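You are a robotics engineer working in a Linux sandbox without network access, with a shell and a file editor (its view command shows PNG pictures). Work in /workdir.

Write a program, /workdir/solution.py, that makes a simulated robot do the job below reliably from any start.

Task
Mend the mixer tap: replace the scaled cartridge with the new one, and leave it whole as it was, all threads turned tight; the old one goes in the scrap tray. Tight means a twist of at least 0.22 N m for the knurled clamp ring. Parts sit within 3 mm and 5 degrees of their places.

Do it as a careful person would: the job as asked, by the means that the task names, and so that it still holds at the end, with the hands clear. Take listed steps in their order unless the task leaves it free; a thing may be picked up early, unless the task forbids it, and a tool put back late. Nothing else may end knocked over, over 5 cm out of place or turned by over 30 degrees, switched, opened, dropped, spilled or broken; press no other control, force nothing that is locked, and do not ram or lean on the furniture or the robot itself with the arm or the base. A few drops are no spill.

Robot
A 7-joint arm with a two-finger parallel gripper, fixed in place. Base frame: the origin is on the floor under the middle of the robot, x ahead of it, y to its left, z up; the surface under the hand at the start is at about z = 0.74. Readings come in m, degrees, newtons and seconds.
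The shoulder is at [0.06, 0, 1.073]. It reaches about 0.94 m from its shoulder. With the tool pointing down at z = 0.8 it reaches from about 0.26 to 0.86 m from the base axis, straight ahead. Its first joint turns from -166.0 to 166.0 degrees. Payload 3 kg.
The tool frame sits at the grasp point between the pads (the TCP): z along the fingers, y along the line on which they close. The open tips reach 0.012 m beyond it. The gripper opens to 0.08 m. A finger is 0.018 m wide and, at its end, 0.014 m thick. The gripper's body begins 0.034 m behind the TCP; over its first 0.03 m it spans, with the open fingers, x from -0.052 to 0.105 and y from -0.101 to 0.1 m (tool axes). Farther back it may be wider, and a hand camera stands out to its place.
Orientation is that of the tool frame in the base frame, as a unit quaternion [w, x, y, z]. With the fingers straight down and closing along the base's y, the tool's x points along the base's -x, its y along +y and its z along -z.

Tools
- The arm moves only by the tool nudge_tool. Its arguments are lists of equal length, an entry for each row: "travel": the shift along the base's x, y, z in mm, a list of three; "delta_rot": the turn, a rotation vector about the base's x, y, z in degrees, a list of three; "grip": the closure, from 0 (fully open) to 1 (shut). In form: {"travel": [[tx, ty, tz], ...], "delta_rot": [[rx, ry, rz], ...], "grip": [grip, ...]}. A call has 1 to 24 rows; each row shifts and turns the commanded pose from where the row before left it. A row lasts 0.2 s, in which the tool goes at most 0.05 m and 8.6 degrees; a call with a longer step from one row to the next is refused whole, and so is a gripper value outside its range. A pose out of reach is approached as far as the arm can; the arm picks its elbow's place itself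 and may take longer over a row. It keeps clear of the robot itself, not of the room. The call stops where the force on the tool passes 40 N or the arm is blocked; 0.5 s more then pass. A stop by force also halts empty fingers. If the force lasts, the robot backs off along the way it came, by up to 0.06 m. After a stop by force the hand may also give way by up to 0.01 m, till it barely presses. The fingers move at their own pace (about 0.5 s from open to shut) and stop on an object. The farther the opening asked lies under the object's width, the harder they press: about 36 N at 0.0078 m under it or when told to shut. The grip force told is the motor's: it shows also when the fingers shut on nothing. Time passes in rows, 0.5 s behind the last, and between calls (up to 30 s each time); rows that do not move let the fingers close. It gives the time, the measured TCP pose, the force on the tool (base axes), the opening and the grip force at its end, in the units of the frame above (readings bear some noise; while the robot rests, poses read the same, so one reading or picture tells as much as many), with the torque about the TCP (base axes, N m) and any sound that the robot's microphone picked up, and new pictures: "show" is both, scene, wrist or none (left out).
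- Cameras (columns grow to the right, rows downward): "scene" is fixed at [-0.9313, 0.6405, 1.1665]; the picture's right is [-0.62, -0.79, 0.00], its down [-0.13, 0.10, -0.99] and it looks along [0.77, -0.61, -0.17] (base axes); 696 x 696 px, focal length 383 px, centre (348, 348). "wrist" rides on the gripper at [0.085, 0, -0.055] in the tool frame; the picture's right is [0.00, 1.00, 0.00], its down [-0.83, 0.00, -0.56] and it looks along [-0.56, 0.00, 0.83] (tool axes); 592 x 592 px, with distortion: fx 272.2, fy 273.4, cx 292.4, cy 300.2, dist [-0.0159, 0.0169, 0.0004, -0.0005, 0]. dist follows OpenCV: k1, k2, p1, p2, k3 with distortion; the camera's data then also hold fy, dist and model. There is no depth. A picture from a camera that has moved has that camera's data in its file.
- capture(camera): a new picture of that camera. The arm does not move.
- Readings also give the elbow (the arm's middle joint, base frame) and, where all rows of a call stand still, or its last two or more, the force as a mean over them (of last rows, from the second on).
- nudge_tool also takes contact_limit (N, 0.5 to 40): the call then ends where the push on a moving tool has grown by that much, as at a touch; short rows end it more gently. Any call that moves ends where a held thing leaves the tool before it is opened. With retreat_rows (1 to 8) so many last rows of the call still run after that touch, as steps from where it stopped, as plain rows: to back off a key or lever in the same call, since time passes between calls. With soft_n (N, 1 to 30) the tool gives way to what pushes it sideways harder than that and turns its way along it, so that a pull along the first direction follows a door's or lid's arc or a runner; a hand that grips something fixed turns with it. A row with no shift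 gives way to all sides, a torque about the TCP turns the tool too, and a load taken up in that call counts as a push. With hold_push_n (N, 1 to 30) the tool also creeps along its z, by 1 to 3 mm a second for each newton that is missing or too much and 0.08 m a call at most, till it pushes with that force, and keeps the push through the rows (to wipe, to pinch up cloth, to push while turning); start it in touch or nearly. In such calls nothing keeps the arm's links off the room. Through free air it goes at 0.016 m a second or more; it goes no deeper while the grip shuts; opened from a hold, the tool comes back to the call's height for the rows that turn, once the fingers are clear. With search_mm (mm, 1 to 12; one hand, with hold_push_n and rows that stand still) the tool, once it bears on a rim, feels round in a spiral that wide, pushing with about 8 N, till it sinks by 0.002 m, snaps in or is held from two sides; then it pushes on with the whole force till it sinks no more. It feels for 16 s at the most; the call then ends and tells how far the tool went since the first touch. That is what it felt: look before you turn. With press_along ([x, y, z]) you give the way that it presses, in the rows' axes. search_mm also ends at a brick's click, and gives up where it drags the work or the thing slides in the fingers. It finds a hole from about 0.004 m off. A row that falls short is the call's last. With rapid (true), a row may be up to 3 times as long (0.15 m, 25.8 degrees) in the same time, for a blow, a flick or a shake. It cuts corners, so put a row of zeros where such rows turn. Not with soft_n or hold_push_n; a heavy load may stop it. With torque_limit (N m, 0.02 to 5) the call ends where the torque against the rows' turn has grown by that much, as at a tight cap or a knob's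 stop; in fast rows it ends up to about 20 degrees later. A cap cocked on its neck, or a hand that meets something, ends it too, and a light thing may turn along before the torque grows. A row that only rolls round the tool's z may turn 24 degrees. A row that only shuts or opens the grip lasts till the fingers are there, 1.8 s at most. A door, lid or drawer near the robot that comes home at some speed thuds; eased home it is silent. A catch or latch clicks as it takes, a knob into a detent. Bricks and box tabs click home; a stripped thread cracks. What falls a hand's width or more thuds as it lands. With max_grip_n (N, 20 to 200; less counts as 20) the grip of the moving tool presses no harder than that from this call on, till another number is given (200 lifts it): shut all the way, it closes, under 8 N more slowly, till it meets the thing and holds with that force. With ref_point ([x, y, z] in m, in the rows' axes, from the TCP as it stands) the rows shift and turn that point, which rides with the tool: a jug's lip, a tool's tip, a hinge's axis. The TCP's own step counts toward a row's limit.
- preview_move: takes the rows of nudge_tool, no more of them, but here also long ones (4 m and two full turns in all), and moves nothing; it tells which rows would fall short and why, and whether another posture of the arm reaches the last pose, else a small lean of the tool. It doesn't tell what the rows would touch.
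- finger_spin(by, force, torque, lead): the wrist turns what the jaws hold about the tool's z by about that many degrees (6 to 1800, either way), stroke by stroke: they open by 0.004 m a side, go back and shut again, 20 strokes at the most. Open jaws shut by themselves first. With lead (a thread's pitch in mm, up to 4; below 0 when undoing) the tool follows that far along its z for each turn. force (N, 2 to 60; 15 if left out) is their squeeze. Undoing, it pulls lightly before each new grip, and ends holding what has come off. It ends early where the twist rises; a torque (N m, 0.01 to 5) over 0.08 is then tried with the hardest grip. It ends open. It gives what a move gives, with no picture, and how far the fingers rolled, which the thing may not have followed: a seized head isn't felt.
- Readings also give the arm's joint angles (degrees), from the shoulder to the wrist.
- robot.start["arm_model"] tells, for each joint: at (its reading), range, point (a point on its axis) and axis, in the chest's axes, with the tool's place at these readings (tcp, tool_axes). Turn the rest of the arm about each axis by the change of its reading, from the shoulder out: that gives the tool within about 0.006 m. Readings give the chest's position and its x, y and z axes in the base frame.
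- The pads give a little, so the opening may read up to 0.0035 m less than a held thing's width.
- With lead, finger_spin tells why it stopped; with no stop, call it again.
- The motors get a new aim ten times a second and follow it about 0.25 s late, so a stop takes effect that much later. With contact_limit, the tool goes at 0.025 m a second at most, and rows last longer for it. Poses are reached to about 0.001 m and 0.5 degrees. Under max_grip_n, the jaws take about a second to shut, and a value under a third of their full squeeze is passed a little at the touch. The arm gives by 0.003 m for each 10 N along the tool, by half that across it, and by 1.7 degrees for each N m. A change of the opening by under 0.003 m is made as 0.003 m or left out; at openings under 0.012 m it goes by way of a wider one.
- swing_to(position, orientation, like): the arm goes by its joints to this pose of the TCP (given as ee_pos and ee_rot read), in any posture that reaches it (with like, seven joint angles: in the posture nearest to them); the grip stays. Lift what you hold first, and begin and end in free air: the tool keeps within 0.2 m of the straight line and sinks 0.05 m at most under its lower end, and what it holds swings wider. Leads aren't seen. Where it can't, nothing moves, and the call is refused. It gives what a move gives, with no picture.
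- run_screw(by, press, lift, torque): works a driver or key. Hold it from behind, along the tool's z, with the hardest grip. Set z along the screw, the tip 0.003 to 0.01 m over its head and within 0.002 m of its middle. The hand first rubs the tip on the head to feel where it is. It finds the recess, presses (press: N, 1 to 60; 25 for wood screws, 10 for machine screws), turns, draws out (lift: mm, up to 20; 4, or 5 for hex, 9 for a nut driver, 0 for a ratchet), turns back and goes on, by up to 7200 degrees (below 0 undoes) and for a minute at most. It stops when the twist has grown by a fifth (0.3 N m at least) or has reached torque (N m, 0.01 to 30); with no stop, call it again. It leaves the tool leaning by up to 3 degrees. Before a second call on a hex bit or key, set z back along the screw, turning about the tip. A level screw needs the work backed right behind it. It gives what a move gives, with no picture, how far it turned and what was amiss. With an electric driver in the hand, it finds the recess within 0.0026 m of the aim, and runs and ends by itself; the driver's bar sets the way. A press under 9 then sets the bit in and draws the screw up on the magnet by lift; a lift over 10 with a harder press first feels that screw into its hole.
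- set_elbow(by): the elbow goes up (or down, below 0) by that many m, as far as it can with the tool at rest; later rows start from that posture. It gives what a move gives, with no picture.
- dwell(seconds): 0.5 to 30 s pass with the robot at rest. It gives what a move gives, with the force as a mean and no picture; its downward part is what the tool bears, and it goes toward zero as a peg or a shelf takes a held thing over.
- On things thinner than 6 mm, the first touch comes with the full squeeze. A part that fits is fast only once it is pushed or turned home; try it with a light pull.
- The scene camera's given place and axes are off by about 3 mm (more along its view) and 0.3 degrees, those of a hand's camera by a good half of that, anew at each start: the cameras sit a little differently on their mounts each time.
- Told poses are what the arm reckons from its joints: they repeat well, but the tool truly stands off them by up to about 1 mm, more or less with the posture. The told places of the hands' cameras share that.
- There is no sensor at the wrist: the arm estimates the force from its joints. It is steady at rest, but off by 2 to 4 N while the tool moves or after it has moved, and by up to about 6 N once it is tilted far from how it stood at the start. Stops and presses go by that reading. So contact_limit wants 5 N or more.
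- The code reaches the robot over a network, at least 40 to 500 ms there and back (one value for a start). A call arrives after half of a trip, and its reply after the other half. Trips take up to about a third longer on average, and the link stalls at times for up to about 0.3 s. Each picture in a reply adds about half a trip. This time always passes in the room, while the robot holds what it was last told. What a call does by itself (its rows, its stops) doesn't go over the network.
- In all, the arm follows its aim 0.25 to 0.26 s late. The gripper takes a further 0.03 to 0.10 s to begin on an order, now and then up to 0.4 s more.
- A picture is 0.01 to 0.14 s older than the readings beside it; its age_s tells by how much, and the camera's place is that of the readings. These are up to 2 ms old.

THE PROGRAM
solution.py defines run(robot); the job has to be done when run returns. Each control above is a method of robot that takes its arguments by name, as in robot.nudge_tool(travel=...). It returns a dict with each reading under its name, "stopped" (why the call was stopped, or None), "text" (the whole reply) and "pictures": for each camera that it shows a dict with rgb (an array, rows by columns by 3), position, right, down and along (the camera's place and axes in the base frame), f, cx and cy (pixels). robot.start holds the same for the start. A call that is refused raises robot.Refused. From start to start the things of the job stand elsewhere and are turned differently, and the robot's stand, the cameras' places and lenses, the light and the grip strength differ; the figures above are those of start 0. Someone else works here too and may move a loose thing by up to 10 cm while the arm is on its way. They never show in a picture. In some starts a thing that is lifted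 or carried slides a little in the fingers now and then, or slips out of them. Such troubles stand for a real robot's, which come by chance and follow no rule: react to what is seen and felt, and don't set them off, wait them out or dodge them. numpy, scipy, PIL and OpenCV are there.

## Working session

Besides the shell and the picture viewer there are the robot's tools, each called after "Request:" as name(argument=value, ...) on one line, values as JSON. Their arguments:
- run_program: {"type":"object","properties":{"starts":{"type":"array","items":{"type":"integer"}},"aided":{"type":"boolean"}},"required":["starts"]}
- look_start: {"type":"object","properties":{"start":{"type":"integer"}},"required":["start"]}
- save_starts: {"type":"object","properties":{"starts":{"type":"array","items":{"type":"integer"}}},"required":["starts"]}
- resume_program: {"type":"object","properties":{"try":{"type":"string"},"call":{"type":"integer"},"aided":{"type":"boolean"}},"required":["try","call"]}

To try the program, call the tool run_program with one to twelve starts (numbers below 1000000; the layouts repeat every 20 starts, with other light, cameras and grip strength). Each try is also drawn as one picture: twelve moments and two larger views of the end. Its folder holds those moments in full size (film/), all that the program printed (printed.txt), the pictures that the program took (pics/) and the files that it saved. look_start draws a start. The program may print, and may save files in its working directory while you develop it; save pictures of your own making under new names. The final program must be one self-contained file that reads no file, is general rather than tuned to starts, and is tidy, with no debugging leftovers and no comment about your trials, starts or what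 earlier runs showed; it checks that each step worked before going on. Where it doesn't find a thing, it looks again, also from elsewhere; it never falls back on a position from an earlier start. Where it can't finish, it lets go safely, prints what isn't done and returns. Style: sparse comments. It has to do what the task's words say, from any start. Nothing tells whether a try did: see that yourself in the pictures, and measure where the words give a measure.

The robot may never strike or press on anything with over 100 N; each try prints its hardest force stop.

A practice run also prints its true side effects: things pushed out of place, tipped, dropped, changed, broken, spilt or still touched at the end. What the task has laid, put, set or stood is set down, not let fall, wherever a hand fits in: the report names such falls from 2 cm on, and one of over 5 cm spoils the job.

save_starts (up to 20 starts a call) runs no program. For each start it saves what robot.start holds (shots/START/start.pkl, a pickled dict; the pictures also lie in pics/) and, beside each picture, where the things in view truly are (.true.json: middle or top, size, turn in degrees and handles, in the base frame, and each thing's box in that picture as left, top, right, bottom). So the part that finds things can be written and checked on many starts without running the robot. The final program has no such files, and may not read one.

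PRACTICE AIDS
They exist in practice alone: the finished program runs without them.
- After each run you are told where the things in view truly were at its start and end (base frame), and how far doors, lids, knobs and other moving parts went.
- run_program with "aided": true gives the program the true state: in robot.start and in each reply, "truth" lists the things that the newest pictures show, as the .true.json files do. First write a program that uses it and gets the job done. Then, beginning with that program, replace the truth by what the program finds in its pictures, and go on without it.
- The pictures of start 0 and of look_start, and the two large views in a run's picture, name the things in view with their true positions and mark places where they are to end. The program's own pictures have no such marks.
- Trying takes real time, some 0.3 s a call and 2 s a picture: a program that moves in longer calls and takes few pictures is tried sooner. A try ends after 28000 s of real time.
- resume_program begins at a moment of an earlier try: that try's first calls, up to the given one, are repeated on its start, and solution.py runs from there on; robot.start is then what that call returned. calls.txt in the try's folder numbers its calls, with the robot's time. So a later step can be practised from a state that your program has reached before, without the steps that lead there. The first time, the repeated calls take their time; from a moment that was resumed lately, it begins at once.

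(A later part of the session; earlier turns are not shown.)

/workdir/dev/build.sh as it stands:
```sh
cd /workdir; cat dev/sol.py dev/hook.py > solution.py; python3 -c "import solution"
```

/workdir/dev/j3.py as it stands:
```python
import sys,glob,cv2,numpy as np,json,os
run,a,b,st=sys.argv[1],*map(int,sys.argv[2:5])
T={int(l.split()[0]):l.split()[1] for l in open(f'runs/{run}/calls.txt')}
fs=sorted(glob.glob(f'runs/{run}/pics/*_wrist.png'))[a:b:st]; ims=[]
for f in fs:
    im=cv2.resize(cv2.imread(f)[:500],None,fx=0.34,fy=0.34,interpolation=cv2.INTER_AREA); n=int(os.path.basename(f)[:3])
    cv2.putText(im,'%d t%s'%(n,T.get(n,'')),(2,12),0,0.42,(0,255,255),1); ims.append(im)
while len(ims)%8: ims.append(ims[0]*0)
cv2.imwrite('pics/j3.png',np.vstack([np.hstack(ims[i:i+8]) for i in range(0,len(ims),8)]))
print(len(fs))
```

Request:
run_program(starts=[72,73,74,75,76,77,78,79,80,81,82,83], aided=false)

```text
start 72: the program ran to its end; ended at 592 s after 313 calls; force stops 0; side effects: none; picture: runs/045_start72/film.png
truly, at the start (base frame, m): new cartridge middle [0.506, 0.415, 0.778], turned 136.0 degrees; mixer shroud middle [0.723, 0.249, 0.858], turned -45.0 degrees; mixer lever middle [0.698, 0.224, 0.883], turned -45.0 degrees; scrap tray top [0.871, 0.081, 0.744], turned -29.0 degrees
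truly, at the end (base frame, m): mixer shroud middle [0.723, 0.249, 0.858], turned -41.0 degrees; mixer lever middle [0.698, 0.224, 0.883], turned -46.0 degrees; scaled cartridge middle [0.844, 0.08, 0.778], turned -86.0 degrees; scrap tray top [0.871, 0.081, 0.744], turned -29.0 degrees; mixer tap body middle [0.704, 0.23, 0.794], turned -45.0 degrees; mixer tap leaflet middle [0.889, 0.393, 0.873], turned -44.0 degrees; scrap tray middle [0.871, 0.081, 0.755], turned -29.0 degrees; spare parts tray middle [0.537, 0.425, 0.745], turned -25.0 degrees
The tap is mended.

start 73: the program ran to its end; ended at 489 s after 302 calls; force stops 0; side effects: none; picture: runs/045_start73/film.png
truly, at the start (base frame, m): new cartridge middle [0.323, 0.461, 0.774], turned -16.0 degrees; mixer shroud middle [0.617, 0.284, 0.858], turned -45.0 degrees; mixer lever middle [0.592, 0.26, 0.883], turned -45.0 degrees; scrap tray top [0.749, 0.091, 0.744], turned -34.0 degrees
truly, at the end (base frame, m): mixer shroud middle [0.617, 0.284, 0.858], turned -41.0 degrees; mixer lever middle [0.592, 0.26, 0.883], turned -45.0 degrees; scaled cartridge middle [0.724, 0.086, 0.778], turned -82.0 degrees; scrap tray top [0.749, 0.091, 0.744], turned -34.0 degrees; mixer tap body middle [0.598, 0.266, 0.794], turned -45.0 degrees; mixer tap leaflet middle [0.793, 0.429, 0.873], turned -56.0 degrees; scrap tray middle [0.749, 0.091, 0.755], turned -34.0 degrees; spare parts tray middle [0.368, 0.375, 0.745], turned -41.0 degrees
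The tap is mended.

start 74: the program ran to its end; ended at 471 s after 309 calls; force stops 0; side effects: none; picture: runs/045_start74/film.png
truly, at the start (base frame, m): new cartridge middle [0.495, 0.338, 0.778], turned 48.0 degrees; mixer shroud middle [0.687, 0.214, 0.858], turned -45.0 degrees; mixer lever middle [0.663, 0.189, 0.883], turned -45.0 degrees; scrap tray top [0.816, -0.016, 0.744], turned -12.0 degrees
truly, at the end (base frame, m): mixer shroud middle [0.687, 0.214, 0.858], turned -43.0 degrees; mixer lever middle [0.663, 0.189, 0.883], turned -45.0 degrees; scaled cartridge middle [0.792, -0.017, 0.778], turned -91.0 degrees; scrap tray top [0.816, -0.016, 0.744], turned -12.0 degrees; mixer tap body middle [0.669, 0.195, 0.794], turned -45.0 degrees; mixer tap leaflet middle [0.888, 0.351, 0.873], turned -27.0 degrees; spare parts tray middle [0.504, 0.384, 0.745], turned -54.0 degrees; scrap tray middle [0.816, -0.016, 0.755], turned -12.0 degrees
The tap is mended.

start 75: the program ran to its end; ended at 521 s after 314 calls; force stops 0; side effects: none; picture: runs/045_start75/film.png
truly, at the start (base frame, m): new cartridge middle [0.36, 0.34, 0.774], turned 173.0 degrees; mixer shroud middle [0.617, 0.284, 0.858], turned -45.0 degrees; mixer lever middle [0.592, 0.26, 0.883], turned -45.0 degrees; scrap tray top [0.749, 0.037, 0.744], turned -73.0 degrees
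truly, at the end (base frame, m): mixer shroud middle [0.617, 0.284, 0.858], turned -66.0 degrees; mixer lever middle [0.592, 0.259, 0.883], turned -45.0 degrees; scaled cartridge middle [0.725, 0.035, 0.778], turned -87.0 degrees; scrap tray top [0.749, 0.037, 0.744], turned -73.0 degrees; mixer tap body middle [0.598, 0.266, 0.794], turned -45.0 degrees; mixer tap leaflet middle [0.753, 0.459, 0.873], turned -47.0 degrees; spare parts tray middle [0.425, 0.443, 0.745], turned -31.0 degrees; scrap tray middle [0.749, 0.037, 0.755], turned -73.0 degrees
The tap is mended.

start 76: the program ran to its end; ended at 558 s after 303 calls; force stops 0; side effects: none; picture: runs/045_start76/film.png
truly, at the start (base frame, m): new cartridge middle [0.487, 0.425, 0.778], turned -125.0 degrees; mixer shroud middle [0.687, 0.284, 0.858], turned -45.0 degrees; mixer lever middle [0.663, 0.26, 0.883], turned -45.0 degrees; scrap tray top [0.844, 0.062, 0.744], turned -65.0 degrees; mixer tap body middle [0.669, 0.266, 0.794], turned -45.0 degrees
truly, at the end (base frame, m): mixer shroud middle [0.687, 0.284, 0.858], turned -41.0 degrees; mixer lever middle [0.663, 0.259, 0.883], turned -44.0 degrees; scaled cartridge middle [0.819, 0.059, 0.778], turned -86.0 degrees; scrap tray top [0.844, 0.062, 0.744], turned -65.0 degrees; mixer tap body middle [0.668, 0.266, 0.794], turned -45.0 degrees; mixer tap leaflet middle [0.827, 0.462, 0.873], turned -53.0 degrees; spare parts tray middle [0.52, 0.451, 0.745], turned -32.0 degrees; scrap tray middle [0.844, 0.062, 0.755], turned -65.0 degrees
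The tap is mended.

start 77: the program ran to its end; ended at 471 s after 298 calls; force stops 0; side effects: none; picture: runs/045_start77/film.png
truly, at the start (base frame, m): new cartridge middle [0.391, 0.41, 0.774], turned -31.0 degrees; mixer shroud middle [0.652, 0.32, 0.858], turned -45.0 degrees; mixer lever middle [0.627, 0.295, 0.883], turned -45.0 degrees; scrap tray top [0.765, 0.124, 0.744], turned -47.0 degrees
truly, at the end (base frame, m): mixer shroud middle [0.652, 0.319, 0.858], turned -43.0 degrees; mixer lever middle [0.627, 0.295, 0.883], turned -45.0 degrees; scaled cartridge middle [0.74, 0.12, 0.778], turned -80.0 degrees; scrap tray top [0.765, 0.124, 0.744], turned -47.0 degrees; mixer tap body middle [0.633, 0.301, 0.794], turned -45.0 degrees; mixer tap leaflet middle [0.82, 0.459, 0.873], turned -35.0 degrees; scrap tray middle [0.765, 0.124, 0.755], turned -47.0 degrees; spare parts tray middle [0.436, 0.486, 0.745], turned -48.0 degrees
The tap is mended.

start 78: the program ran to its end; ended at 579 s after 302 calls; force stops 0; side effects: none; picture: runs/045_start78/film.png
truly, at the start (base frame, m): new cartridge middle [0.459, 0.391, 0.778], turned -51.0 degrees; mixer shroud middle [0.687, 0.214, 0.858], turned -45.0 degrees; mixer lever middle [0.663, 0.189, 0.883], turned -45.0 degrees; scrap tray top [0.844, 0.054, 0.744], turned -49.0 degrees
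truly, at the end (base frame, m): mixer shroud middle [0.687, 0.212, 0.858], turned -44.0 degrees; mixer lever middle [0.661, 0.187, 0.883], turned -47.0 degrees; scaled cartridge middle [0.819, 0.052, 0.778], turned -86.0 degrees; scrap tray top [0.844, 0.054, 0.744], turned -49.0 degrees; mixer tap body middle [0.667, 0.193, 0.794], turned -47.0 degrees; mixer tap leaflet middle [0.803, 0.406, 0.873], turned -37.0 degrees; scrap tray middle [0.844, 0.054, 0.755], turned -49.0 degrees; spare parts tray middle [0.474, 0.347, 0.745], turned -30.0 degrees
The tap is mended.

start 79: the program ran to its end; ended at 480 s after 302 calls; force stops 0; side effects: none; picture: runs/045_start79/film.png
truly, at the start (base frame, m): new cartridge middle [0.453, 0.391, 0.778], turned 59.0 degrees; mixer shroud middle [0.687, 0.284, 0.858], turned -45.0 degrees; mixer lever middle [0.663, 0.26, 0.883], turned -45.0 degrees; scrap tray top [0.787, 0.025, 0.744], turned -69.0 degrees; spare parts tray middle [0.426, 0.417, 0.745], turned -14.0 degrees
truly, at the end (base frame, m): mixer shroud middle [0.688, 0.284, 0.858], turned -42.0 degrees; mixer lever middle [0.663, 0.26, 0.883], turned -45.0 degrees; scaled cartridge middle [0.763, 0.023, 0.778], turned -87.0 degrees; scrap tray top [0.787, 0.025, 0.744], turned -69.0 degrees; mixer tap body middle [0.669, 0.266, 0.794], turned -45.0 degrees; mixer tap leaflet middle [0.892, 0.419, 0.873], turned -56.0 degrees; scrap tray middle [0.787, 0.025, 0.755], turned -69.0 degrees; spare parts tray middle [0.426, 0.417, 0.745], turned -14.0 degrees
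The tap is mended.

start 80: the program ran to its end; ended at 611 s after 339 calls; force stops 0; side effects: none; picture: runs/045_start80/film.png
truly, at the start (base frame, m): new cartridge middle [0.387, 0.384, 0.774], turned 45.0 degrees; mixer shroud middle [0.652, 0.32, 0.858], turned -45.0 degrees; mixer lever middle [0.627, 0.295, 0.883], turned -45.0 degrees; scrap tray top [0.807, 0.099, 0.744], turned -54.0 degrees
truly, at the end (base frame, m): mixer shroud middle [0.652, 0.319, 0.858], turned -45.0 degrees; mixer lever middle [0.627, 0.295, 0.883], turned -45.0 degrees; scaled cartridge middle [0.784, 0.095, 0.778], turned -83.0 degrees; scrap tray top [0.807, 0.099, 0.744], turned -54.0 degrees; mixer tap body middle [0.633, 0.301, 0.794], turned -45.0 degrees; mixer tap leaflet middle [0.782, 0.511, 0.873], turned -61.0 degrees; spare parts tray middle [0.479, 0.482, 0.745], turned -42.0 degrees; scrap tray middle [0.807, 0.099, 0.755], turned -54.0 degrees
The tap is mended.

start 81: the program ran to its end; ended at 639 s after 324 calls; force stops 0; side effects: none; picture: runs/045_start81/film.png
truly, at the start (base frame, m): new cartridge middle [0.057, 0.608, 0.778], turned -30.0 degrees; mixer shroud middle [0.285, 0.687, 0.858], turned 0.0 degrees; mixer lever middle [0.285, 0.652, 0.883], turned 0.0 degrees; scrap tray top [0.506, 0.678, 0.744], turned -25.0 degrees
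truly, at the end (base frame, m): mixer shroud middle [0.285, 0.687, 0.858], turned 0.0 degrees; mixer lever middle [0.285, 0.652, 0.883], turned 0.0 degrees; scaled cartridge middle [0.496, 0.657, 0.778], turned -34.0 degrees; scrap tray top [0.506, 0.678, 0.744], turned -25.0 degrees; mixer tap body middle [0.285, 0.661, 0.794], turned 0.0 degrees; mixer tap leaflet middle [0.248, 0.914, 0.873], turned 8.0 degrees; scrap tray middle [0.506, 0.678, 0.755], turned -25.0 degrees; spare parts tray middle [0.024, 0.606, 0.745], turned -11.0 degrees
The tap is mended.

start 82: the program ran to its end; ended at 520 s after 324 calls; force stops 0; side effects: none; picture: runs/045_start82/film.png
truly, at the start (base frame, m): new cartridge middle [0.434, 0.491, 0.778], turned -156.0 degrees; mixer shroud middle [0.617, 0.355, 0.858], turned -45.0 degrees; mixer lever middle [0.592, 0.33, 0.883], turned -45.0 degrees; scrap tray top [0.777, 0.141, 0.744], turned -14.0 degrees; spare parts tray middle [0.407, 0.497, 0.745], turned -64.0 degrees; mixer tap body middle [0.598, 0.336, 0.794], turned -45.0 degrees
truly, at the end (base frame, m): mixer shroud middle [0.617, 0.355, 0.858], turned -42.0 degrees; mixer lever middle [0.592, 0.33, 0.883], turned -45.0 degrees; scaled cartridge middle [0.752, 0.134, 0.778], turned -80.0 degrees; scrap tray top [0.777, 0.141, 0.744], turned -14.0 degrees; mixer tap body middle [0.598, 0.336, 0.794], turned -45.0 degrees; mixer tap leaflet middle [0.746, 0.551, 0.873], turned -55.0 degrees; spare parts tray middle [0.407, 0.497, 0.745], turned -64.0 degrees; scrap tray middle [0.777, 0.141, 0.755], turned -14.0 degrees
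The tap is mended.

start 83: the program ran to its end; ended at 590 s after 348 calls; force stops 0; side effects: none; picture: runs/045_start83/film.png
truly, at the start (base frame, m): new cartridge middle [0.435, 0.377, 0.778], turned 116.0 degrees; mixer shroud middle [0.652, 0.249, 0.858], turned -45.0 degrees; mixer lever middle [0.627, 0.224, 0.883], turned -45.0 degrees; scrap tray top [0.8, 0.04, 0.744], turned -21.0 degrees
truly, at the end (base frame, m): mixer shroud middle [0.652, 0.249, 0.858], turned -42.0 degrees; mixer lever middle [0.628, 0.224, 0.883], turned -44.0 degrees; scaled cartridge middle [0.777, 0.036, 0.778], turned -88.0 degrees; scrap tray top [0.8, 0.04, 0.744], turned -21.0 degrees; mixer tap body middle [0.633, 0.23, 0.794], turned -45.0 degrees; mixer tap leaflet middle [0.857, 0.376, 0.873], turned -47.0 degrees; spare parts tray middle [0.422, 0.347, 0.745], turned -70.0 degrees; scrap tray middle [0.8, 0.04, 0.755], turned -21.0 degrees
The tap is mended.
```

```bash
cd /workdir; ls runs/045_start80 runs/045_start80/film; head -5 runs/045_start80/calls.txt | cut -c1-250; for d in runs/045_*; do echo $d $(grep -ciE "left the tool|thud|crack" $d/calls.txt) $(ls $d/pics/*wrist.png | wc -l); done; python3 -c "
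from PIL import Image; print(Image.open('runs/045_start80/film.png').size)"
```

```text
runs/045_start80:
calls.txt
film
film.png
pics
printed.txt
solution.py

runs/045_start80/film:
00_0s.png
01_25s.png
02_52s.png
03_88s.png
04_112s.png
05_142s.png
06_179s.png
07_225s.png
08_281s.png
09_408s.png
10_520s.png
11_611s.png
1 0.8 s nudge_tool
2 6.2 s nudge_tool
3 7.1 s nudge_tool
4 12.2 s nudge_tool
5 13.2 s nudge_tool
runs/045_start72 0 84
runs/045_start73 0 82
runs/045_start74 0 84
runs/045_start75 0 84
runs/045_start76 0 82
runs/045_start77 0 77
runs/045_start78 0 83
runs/045_start79 0 81
runs/045_start80 0 93
runs/045_start81 0 87
runs/045_start82 0 90
runs/045_start83 0 90
(1280, 1000)
```

View /workdir/runs/045_start83/film.png

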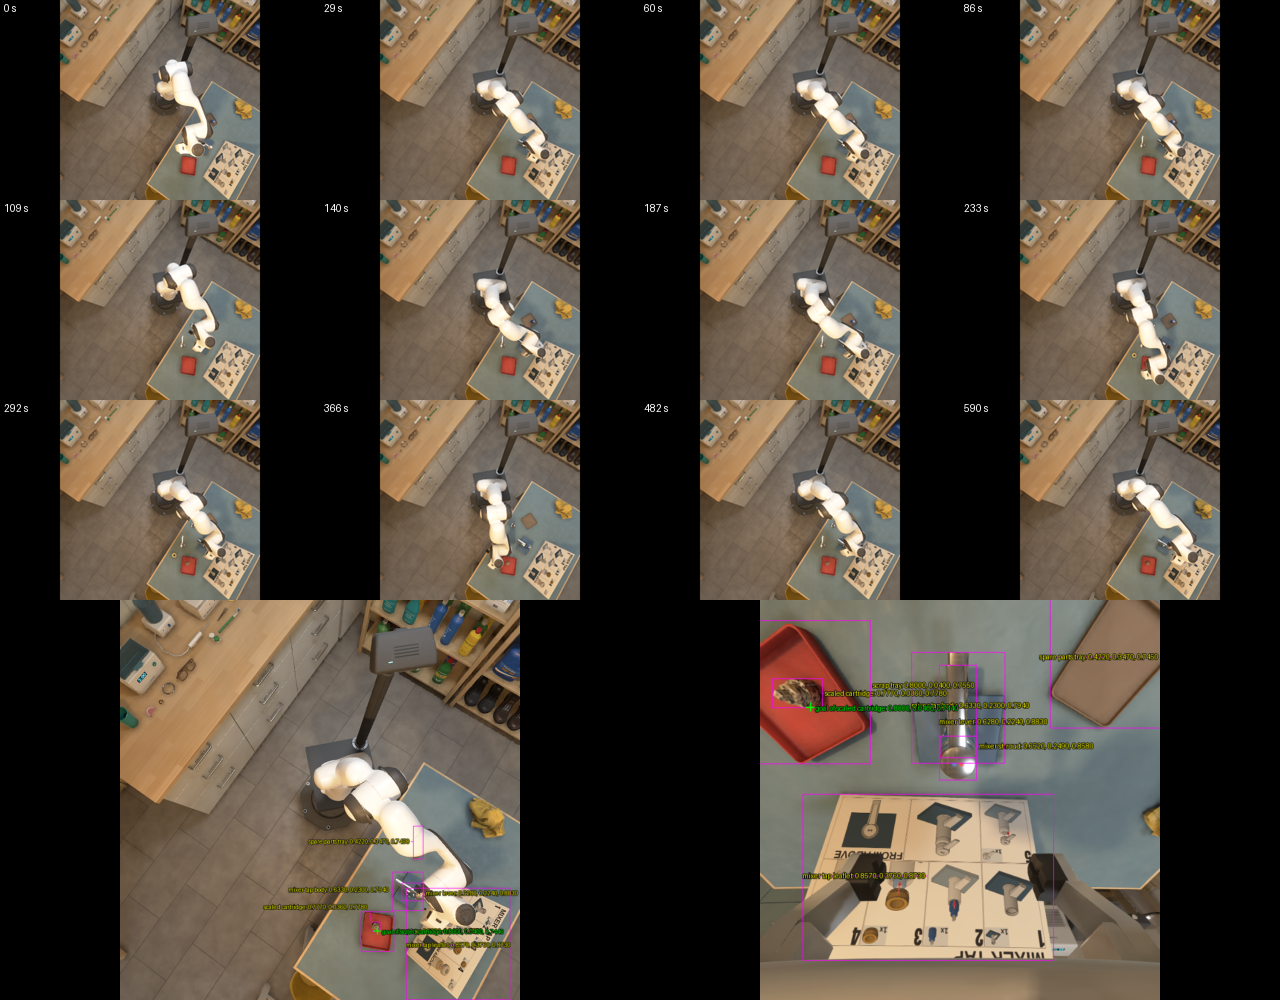

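```bash
cd /workdir; for s in 80 81 82 83; do python3 dev/j3.py 045_start$s 10 100 1; cp pics/j3.png pics/k_$s.png; done
```

```text
83
77
80
80
```

View /workdir/pics/k_83.png

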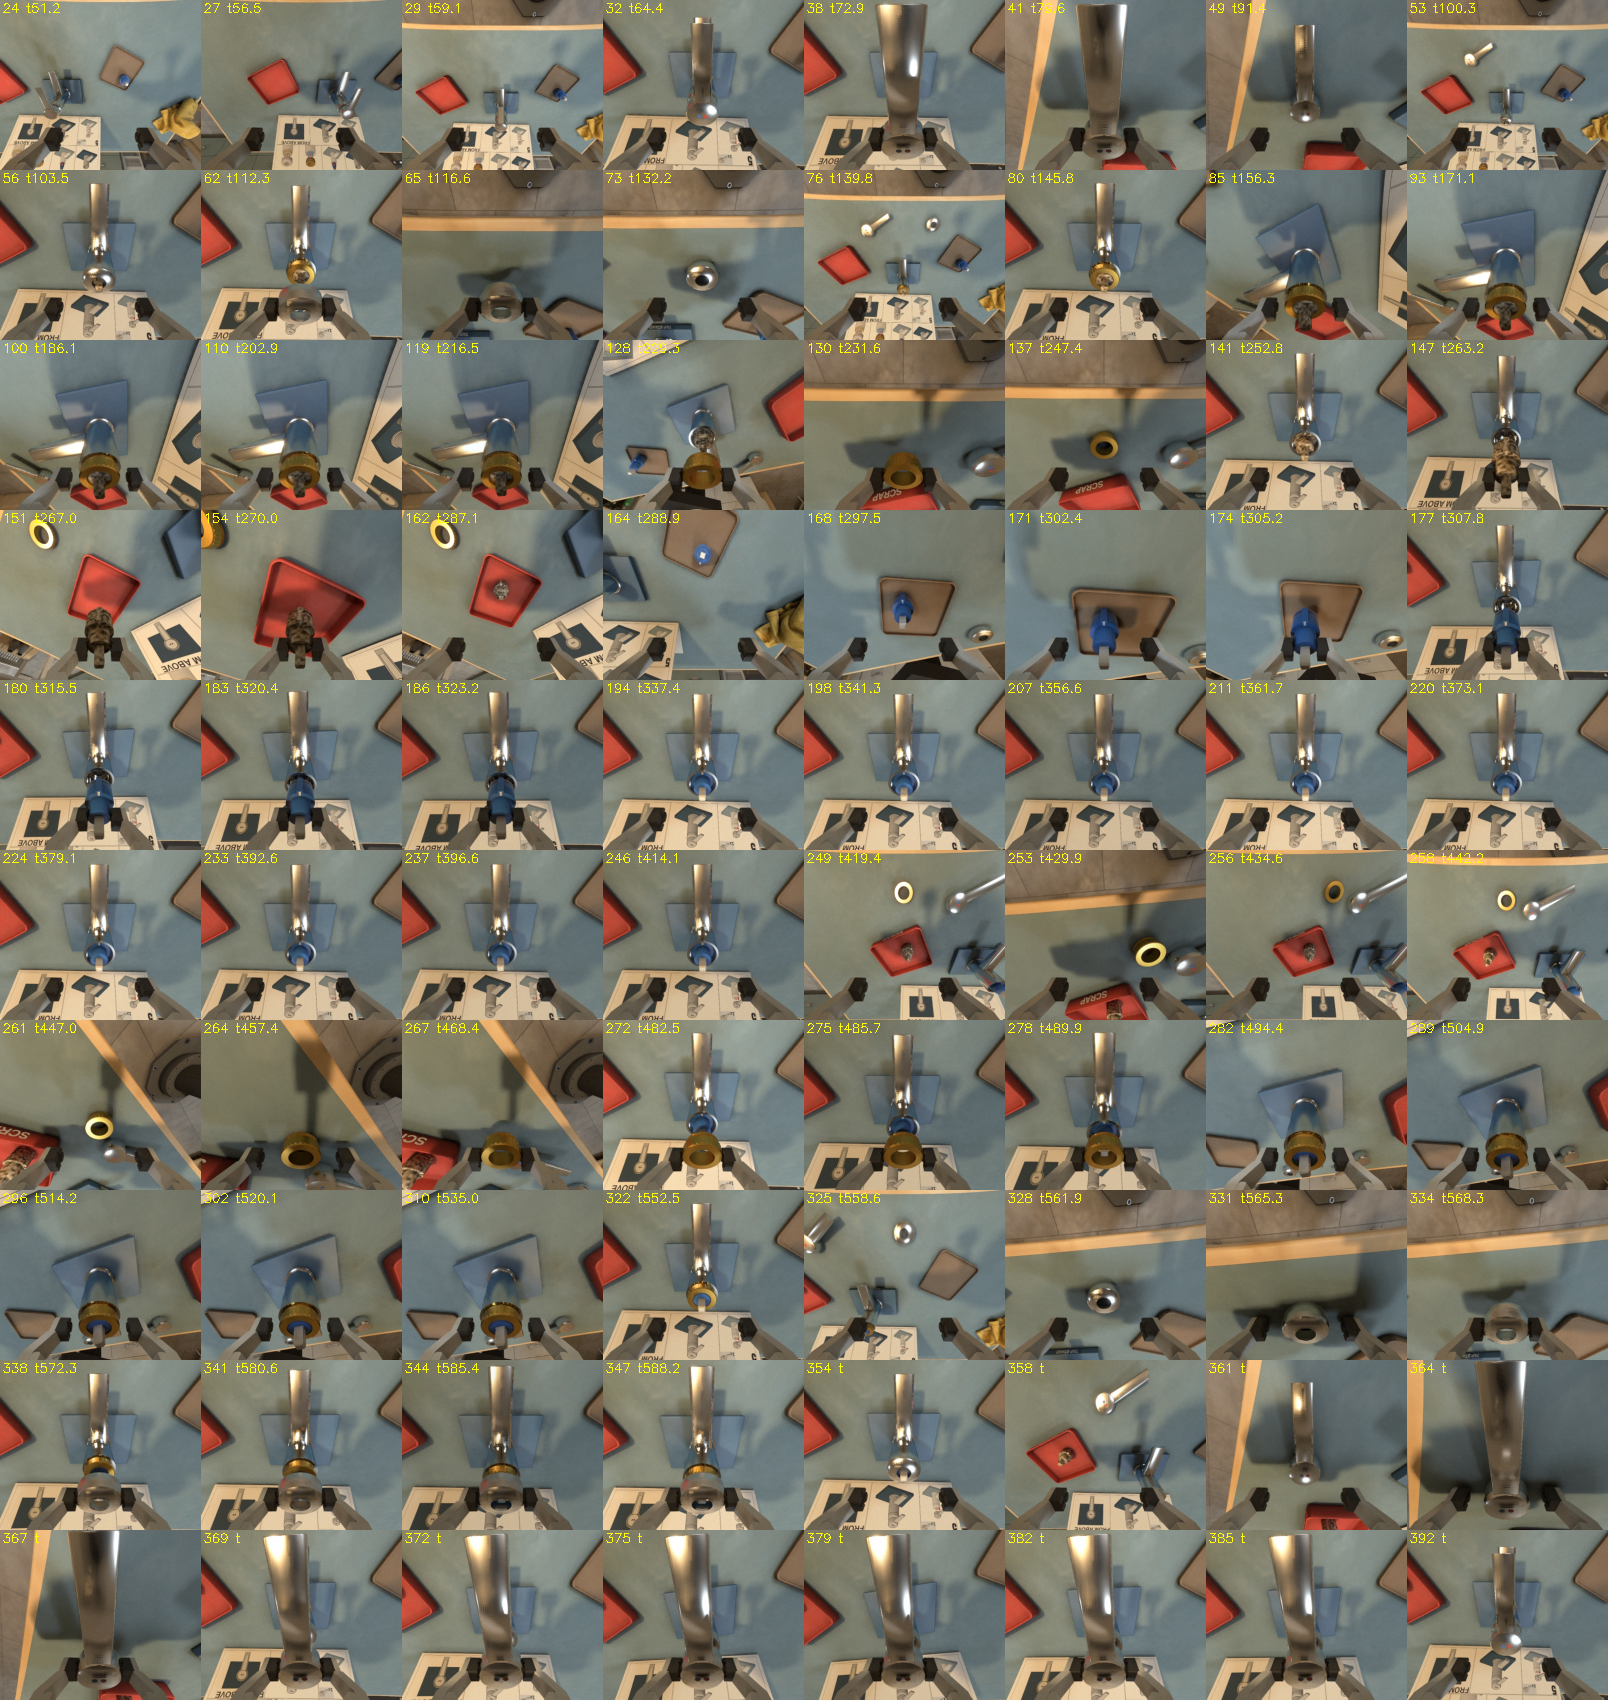

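View /workdir/pics/k_80.png

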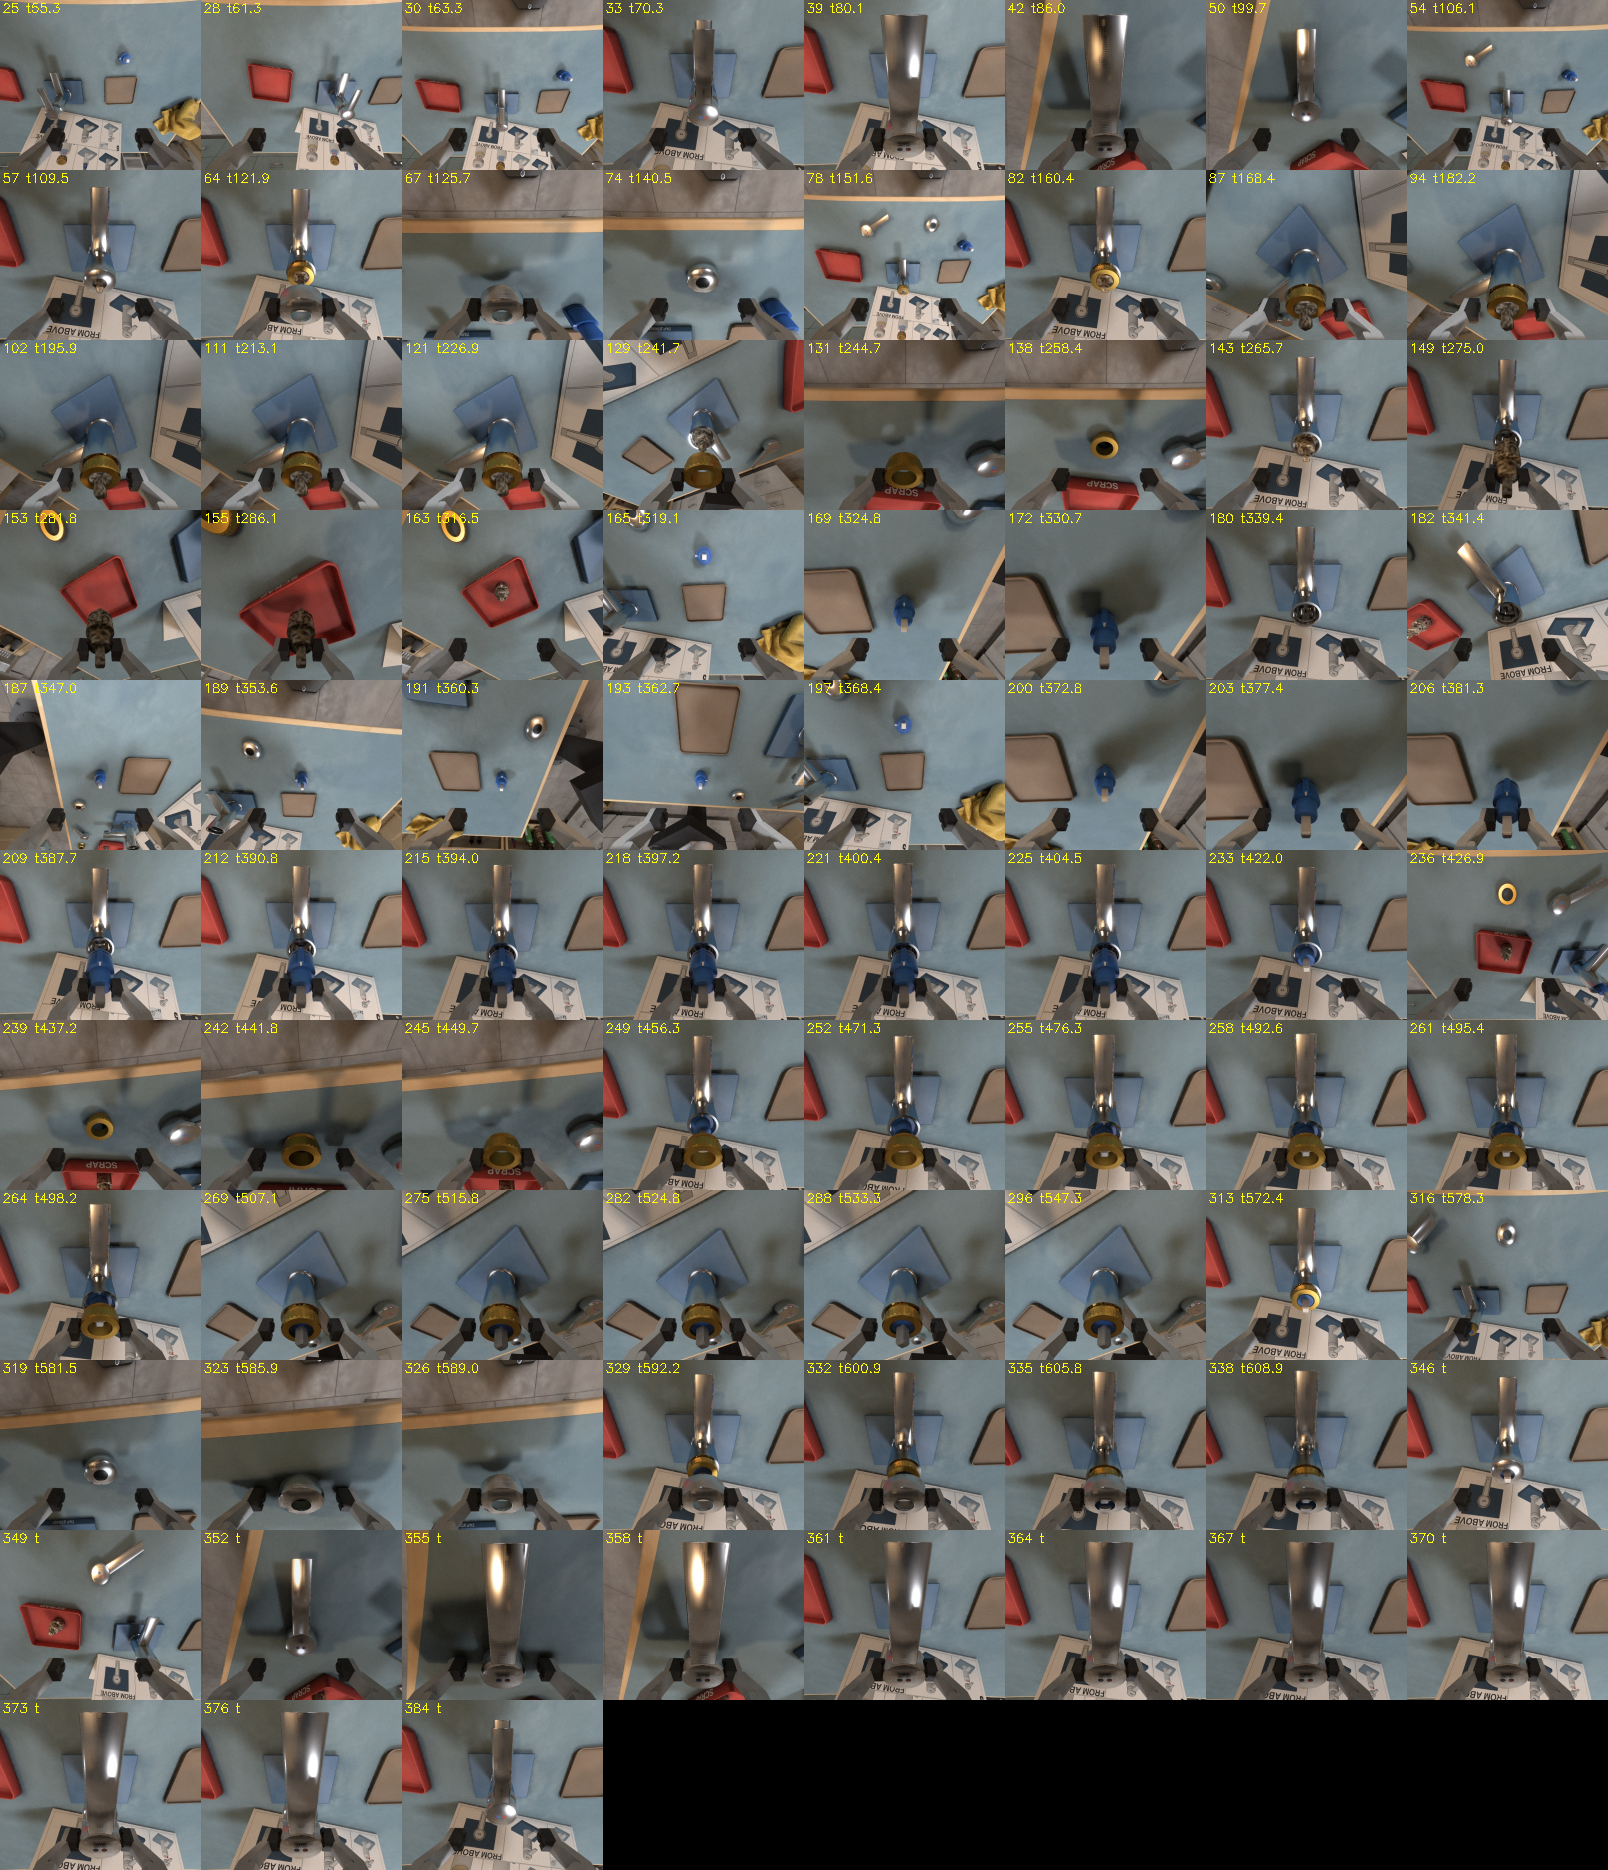

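View /workdir/pics/k_82.png

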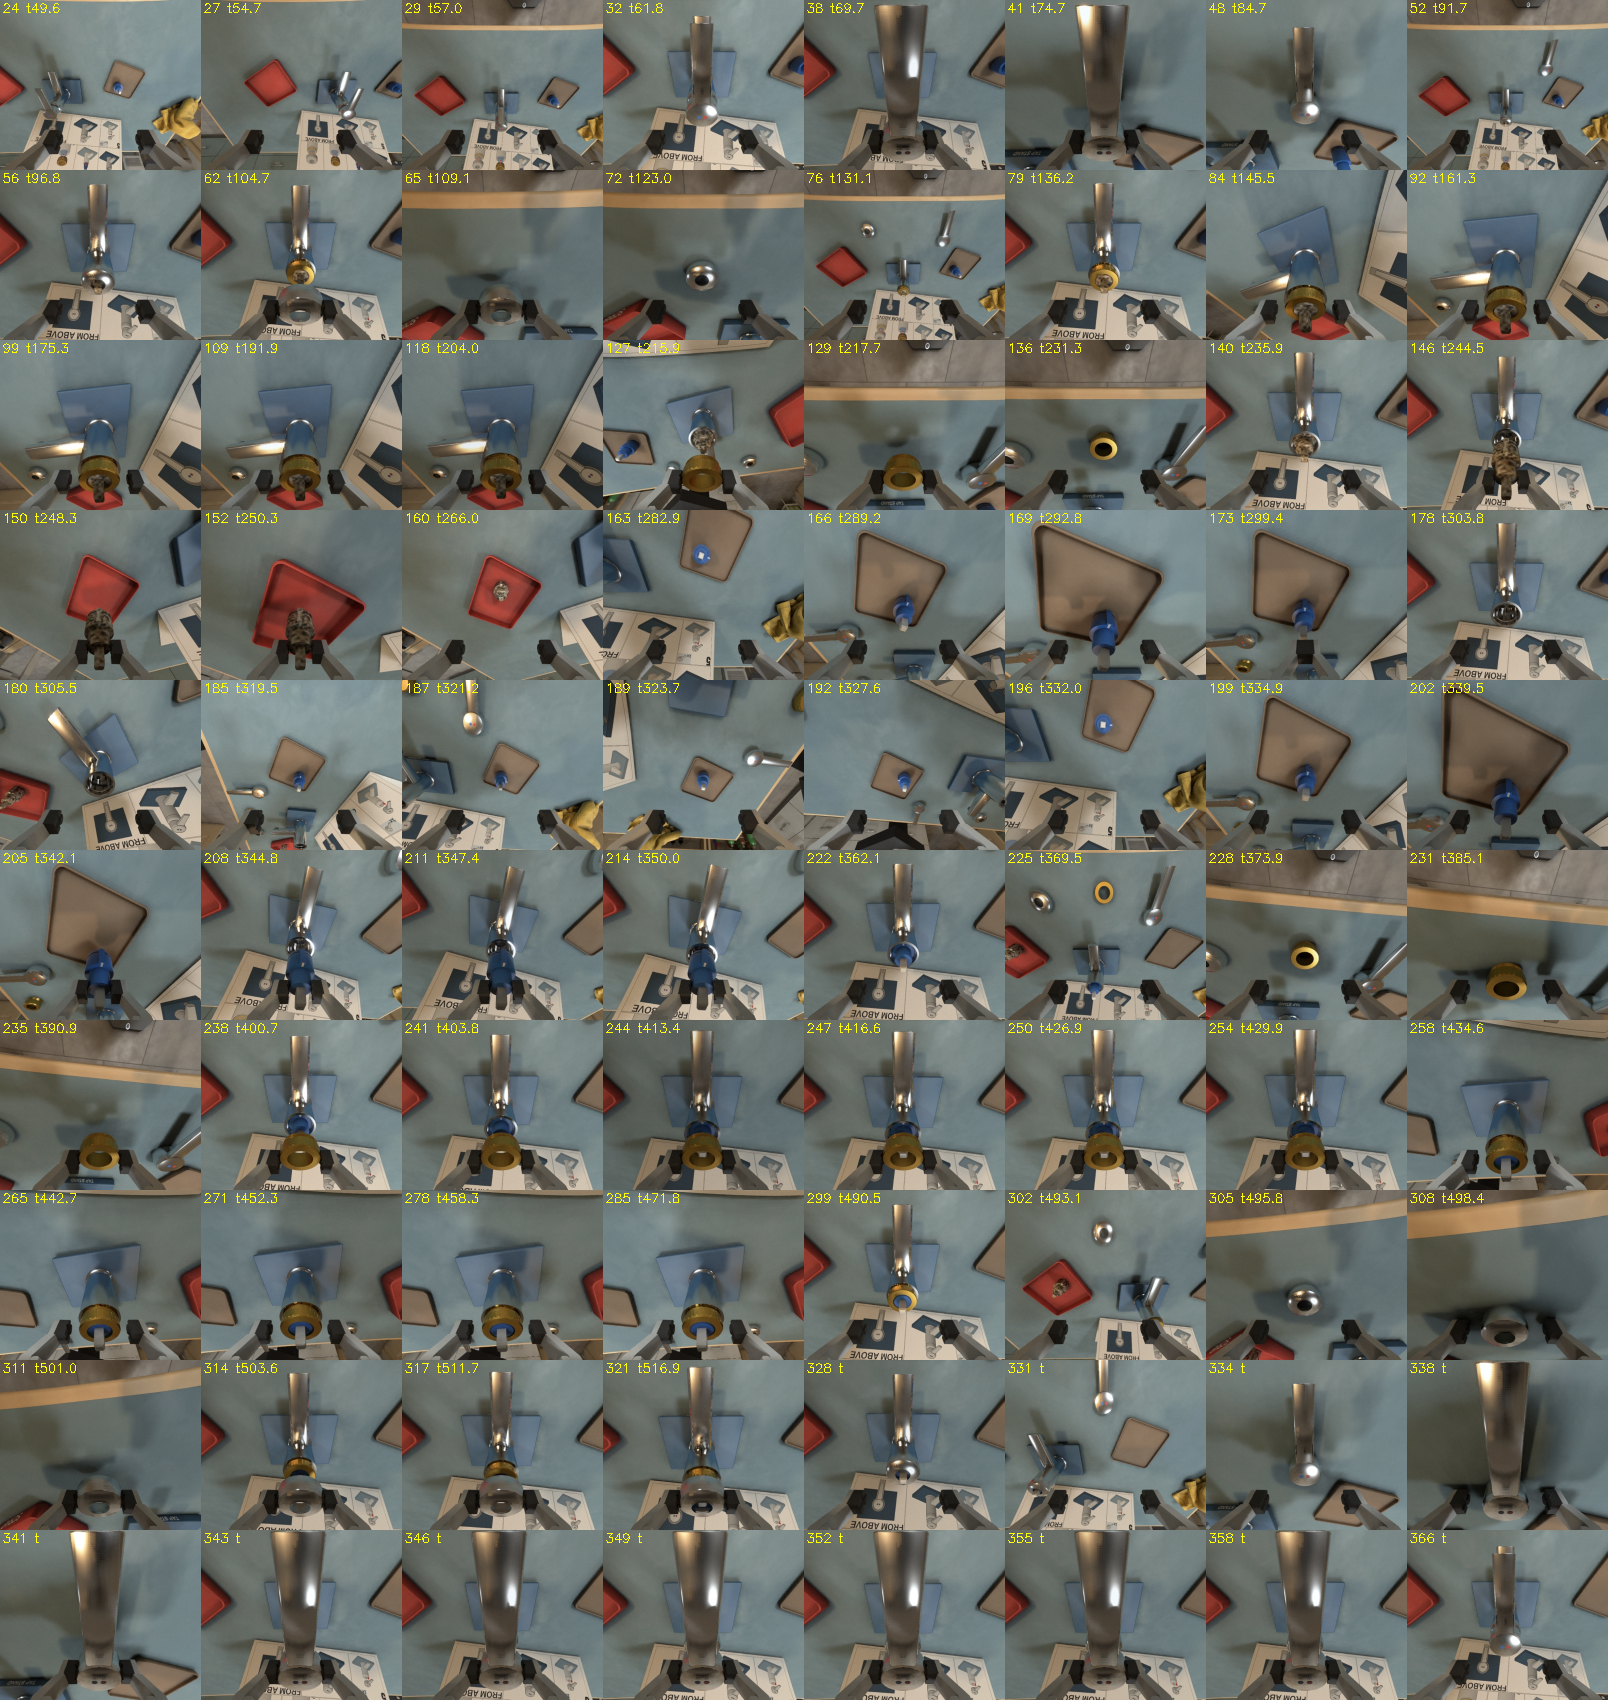

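View /workdir/pics/k_81.png

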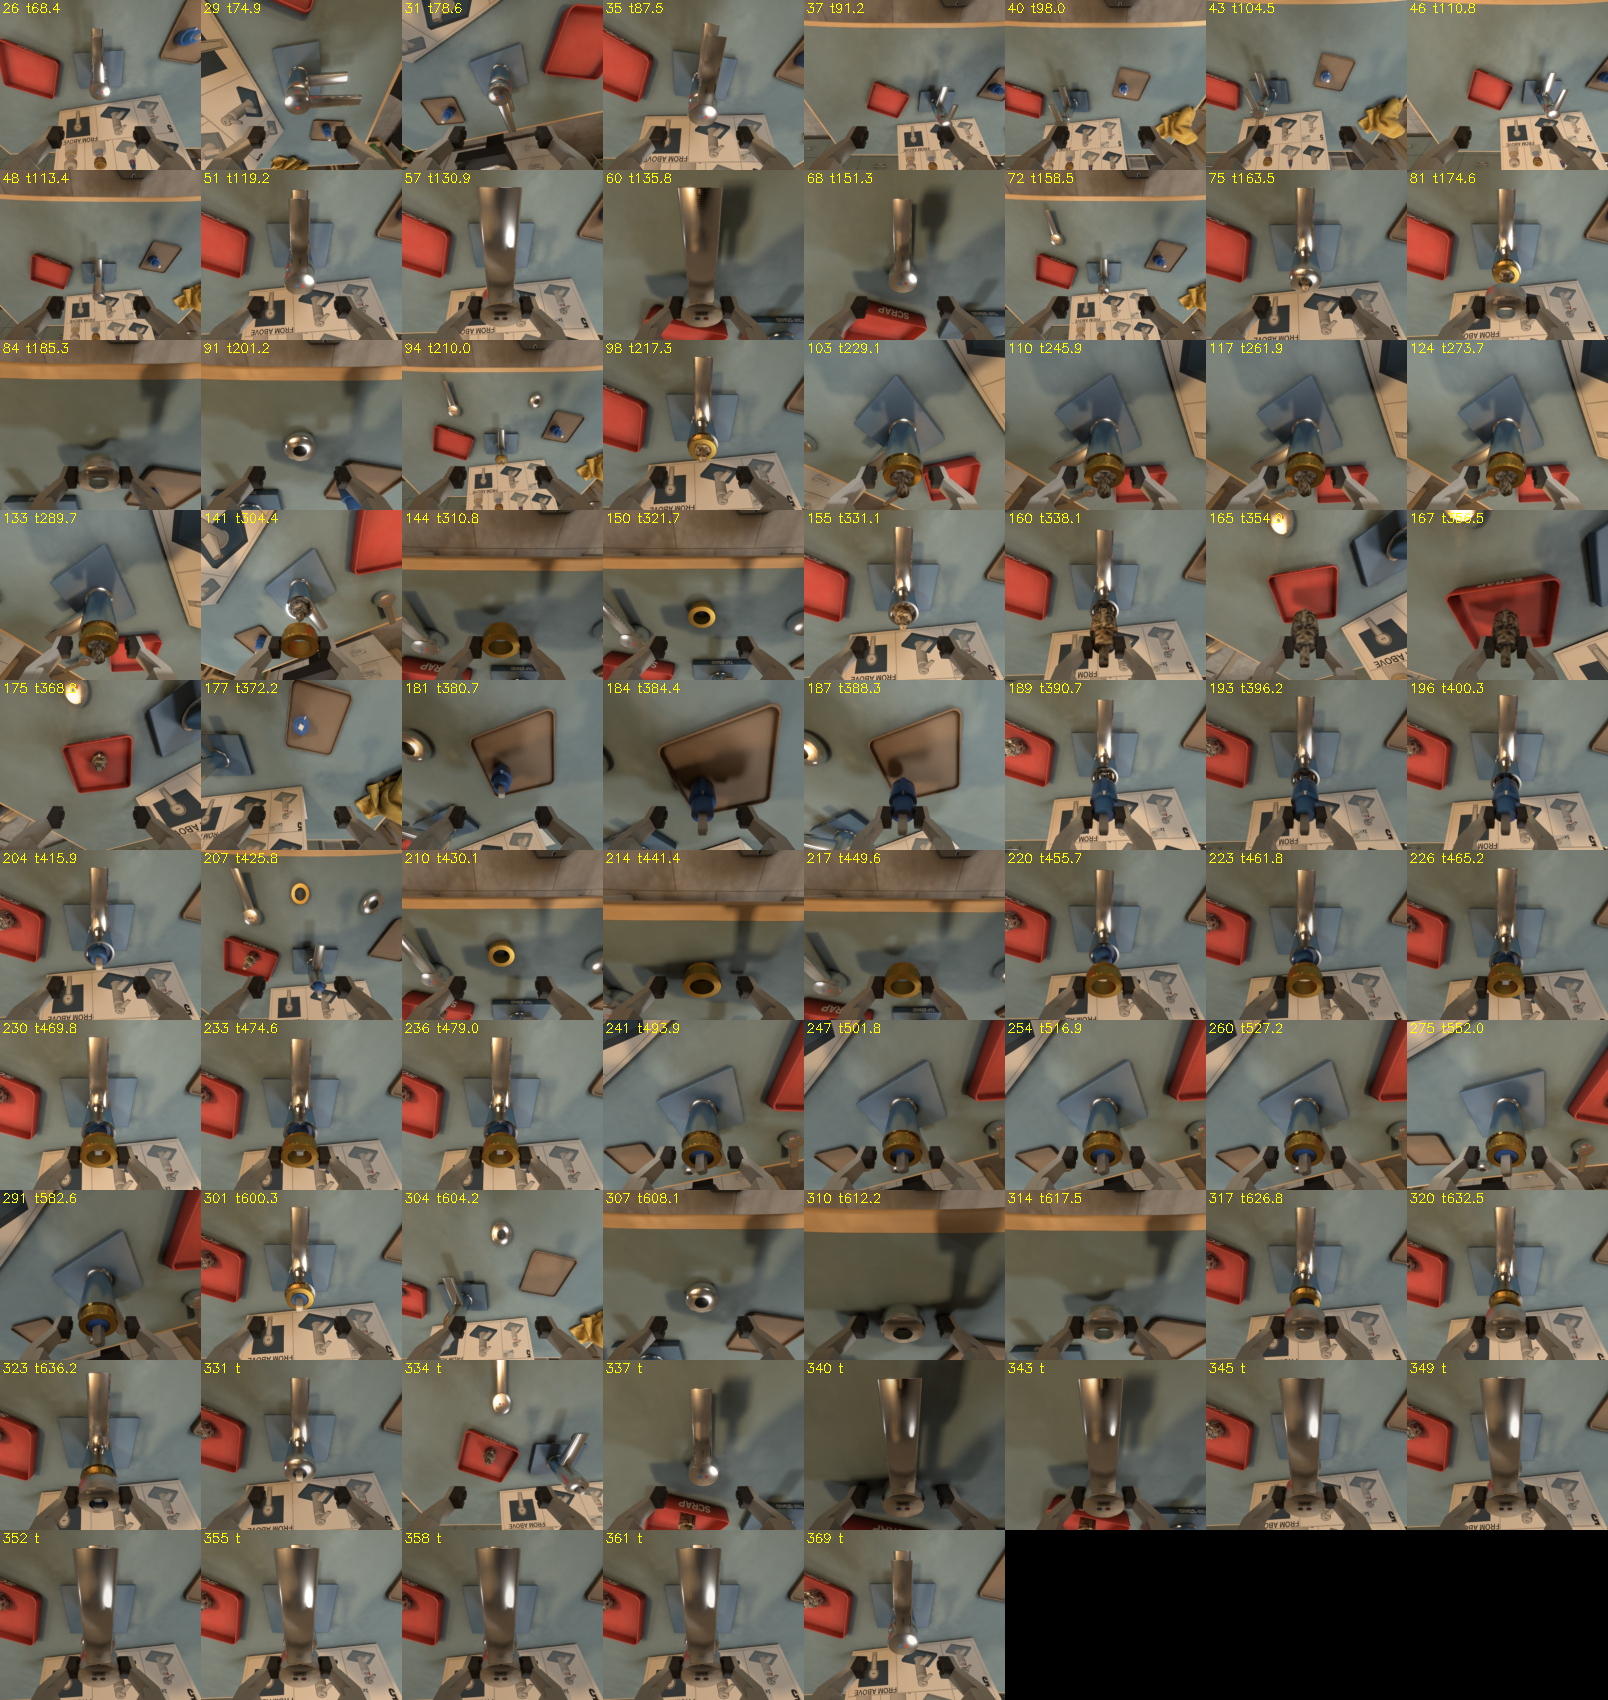

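```bash
cd /workdir; sh dev/build.sh
```

```text
(no output)
```

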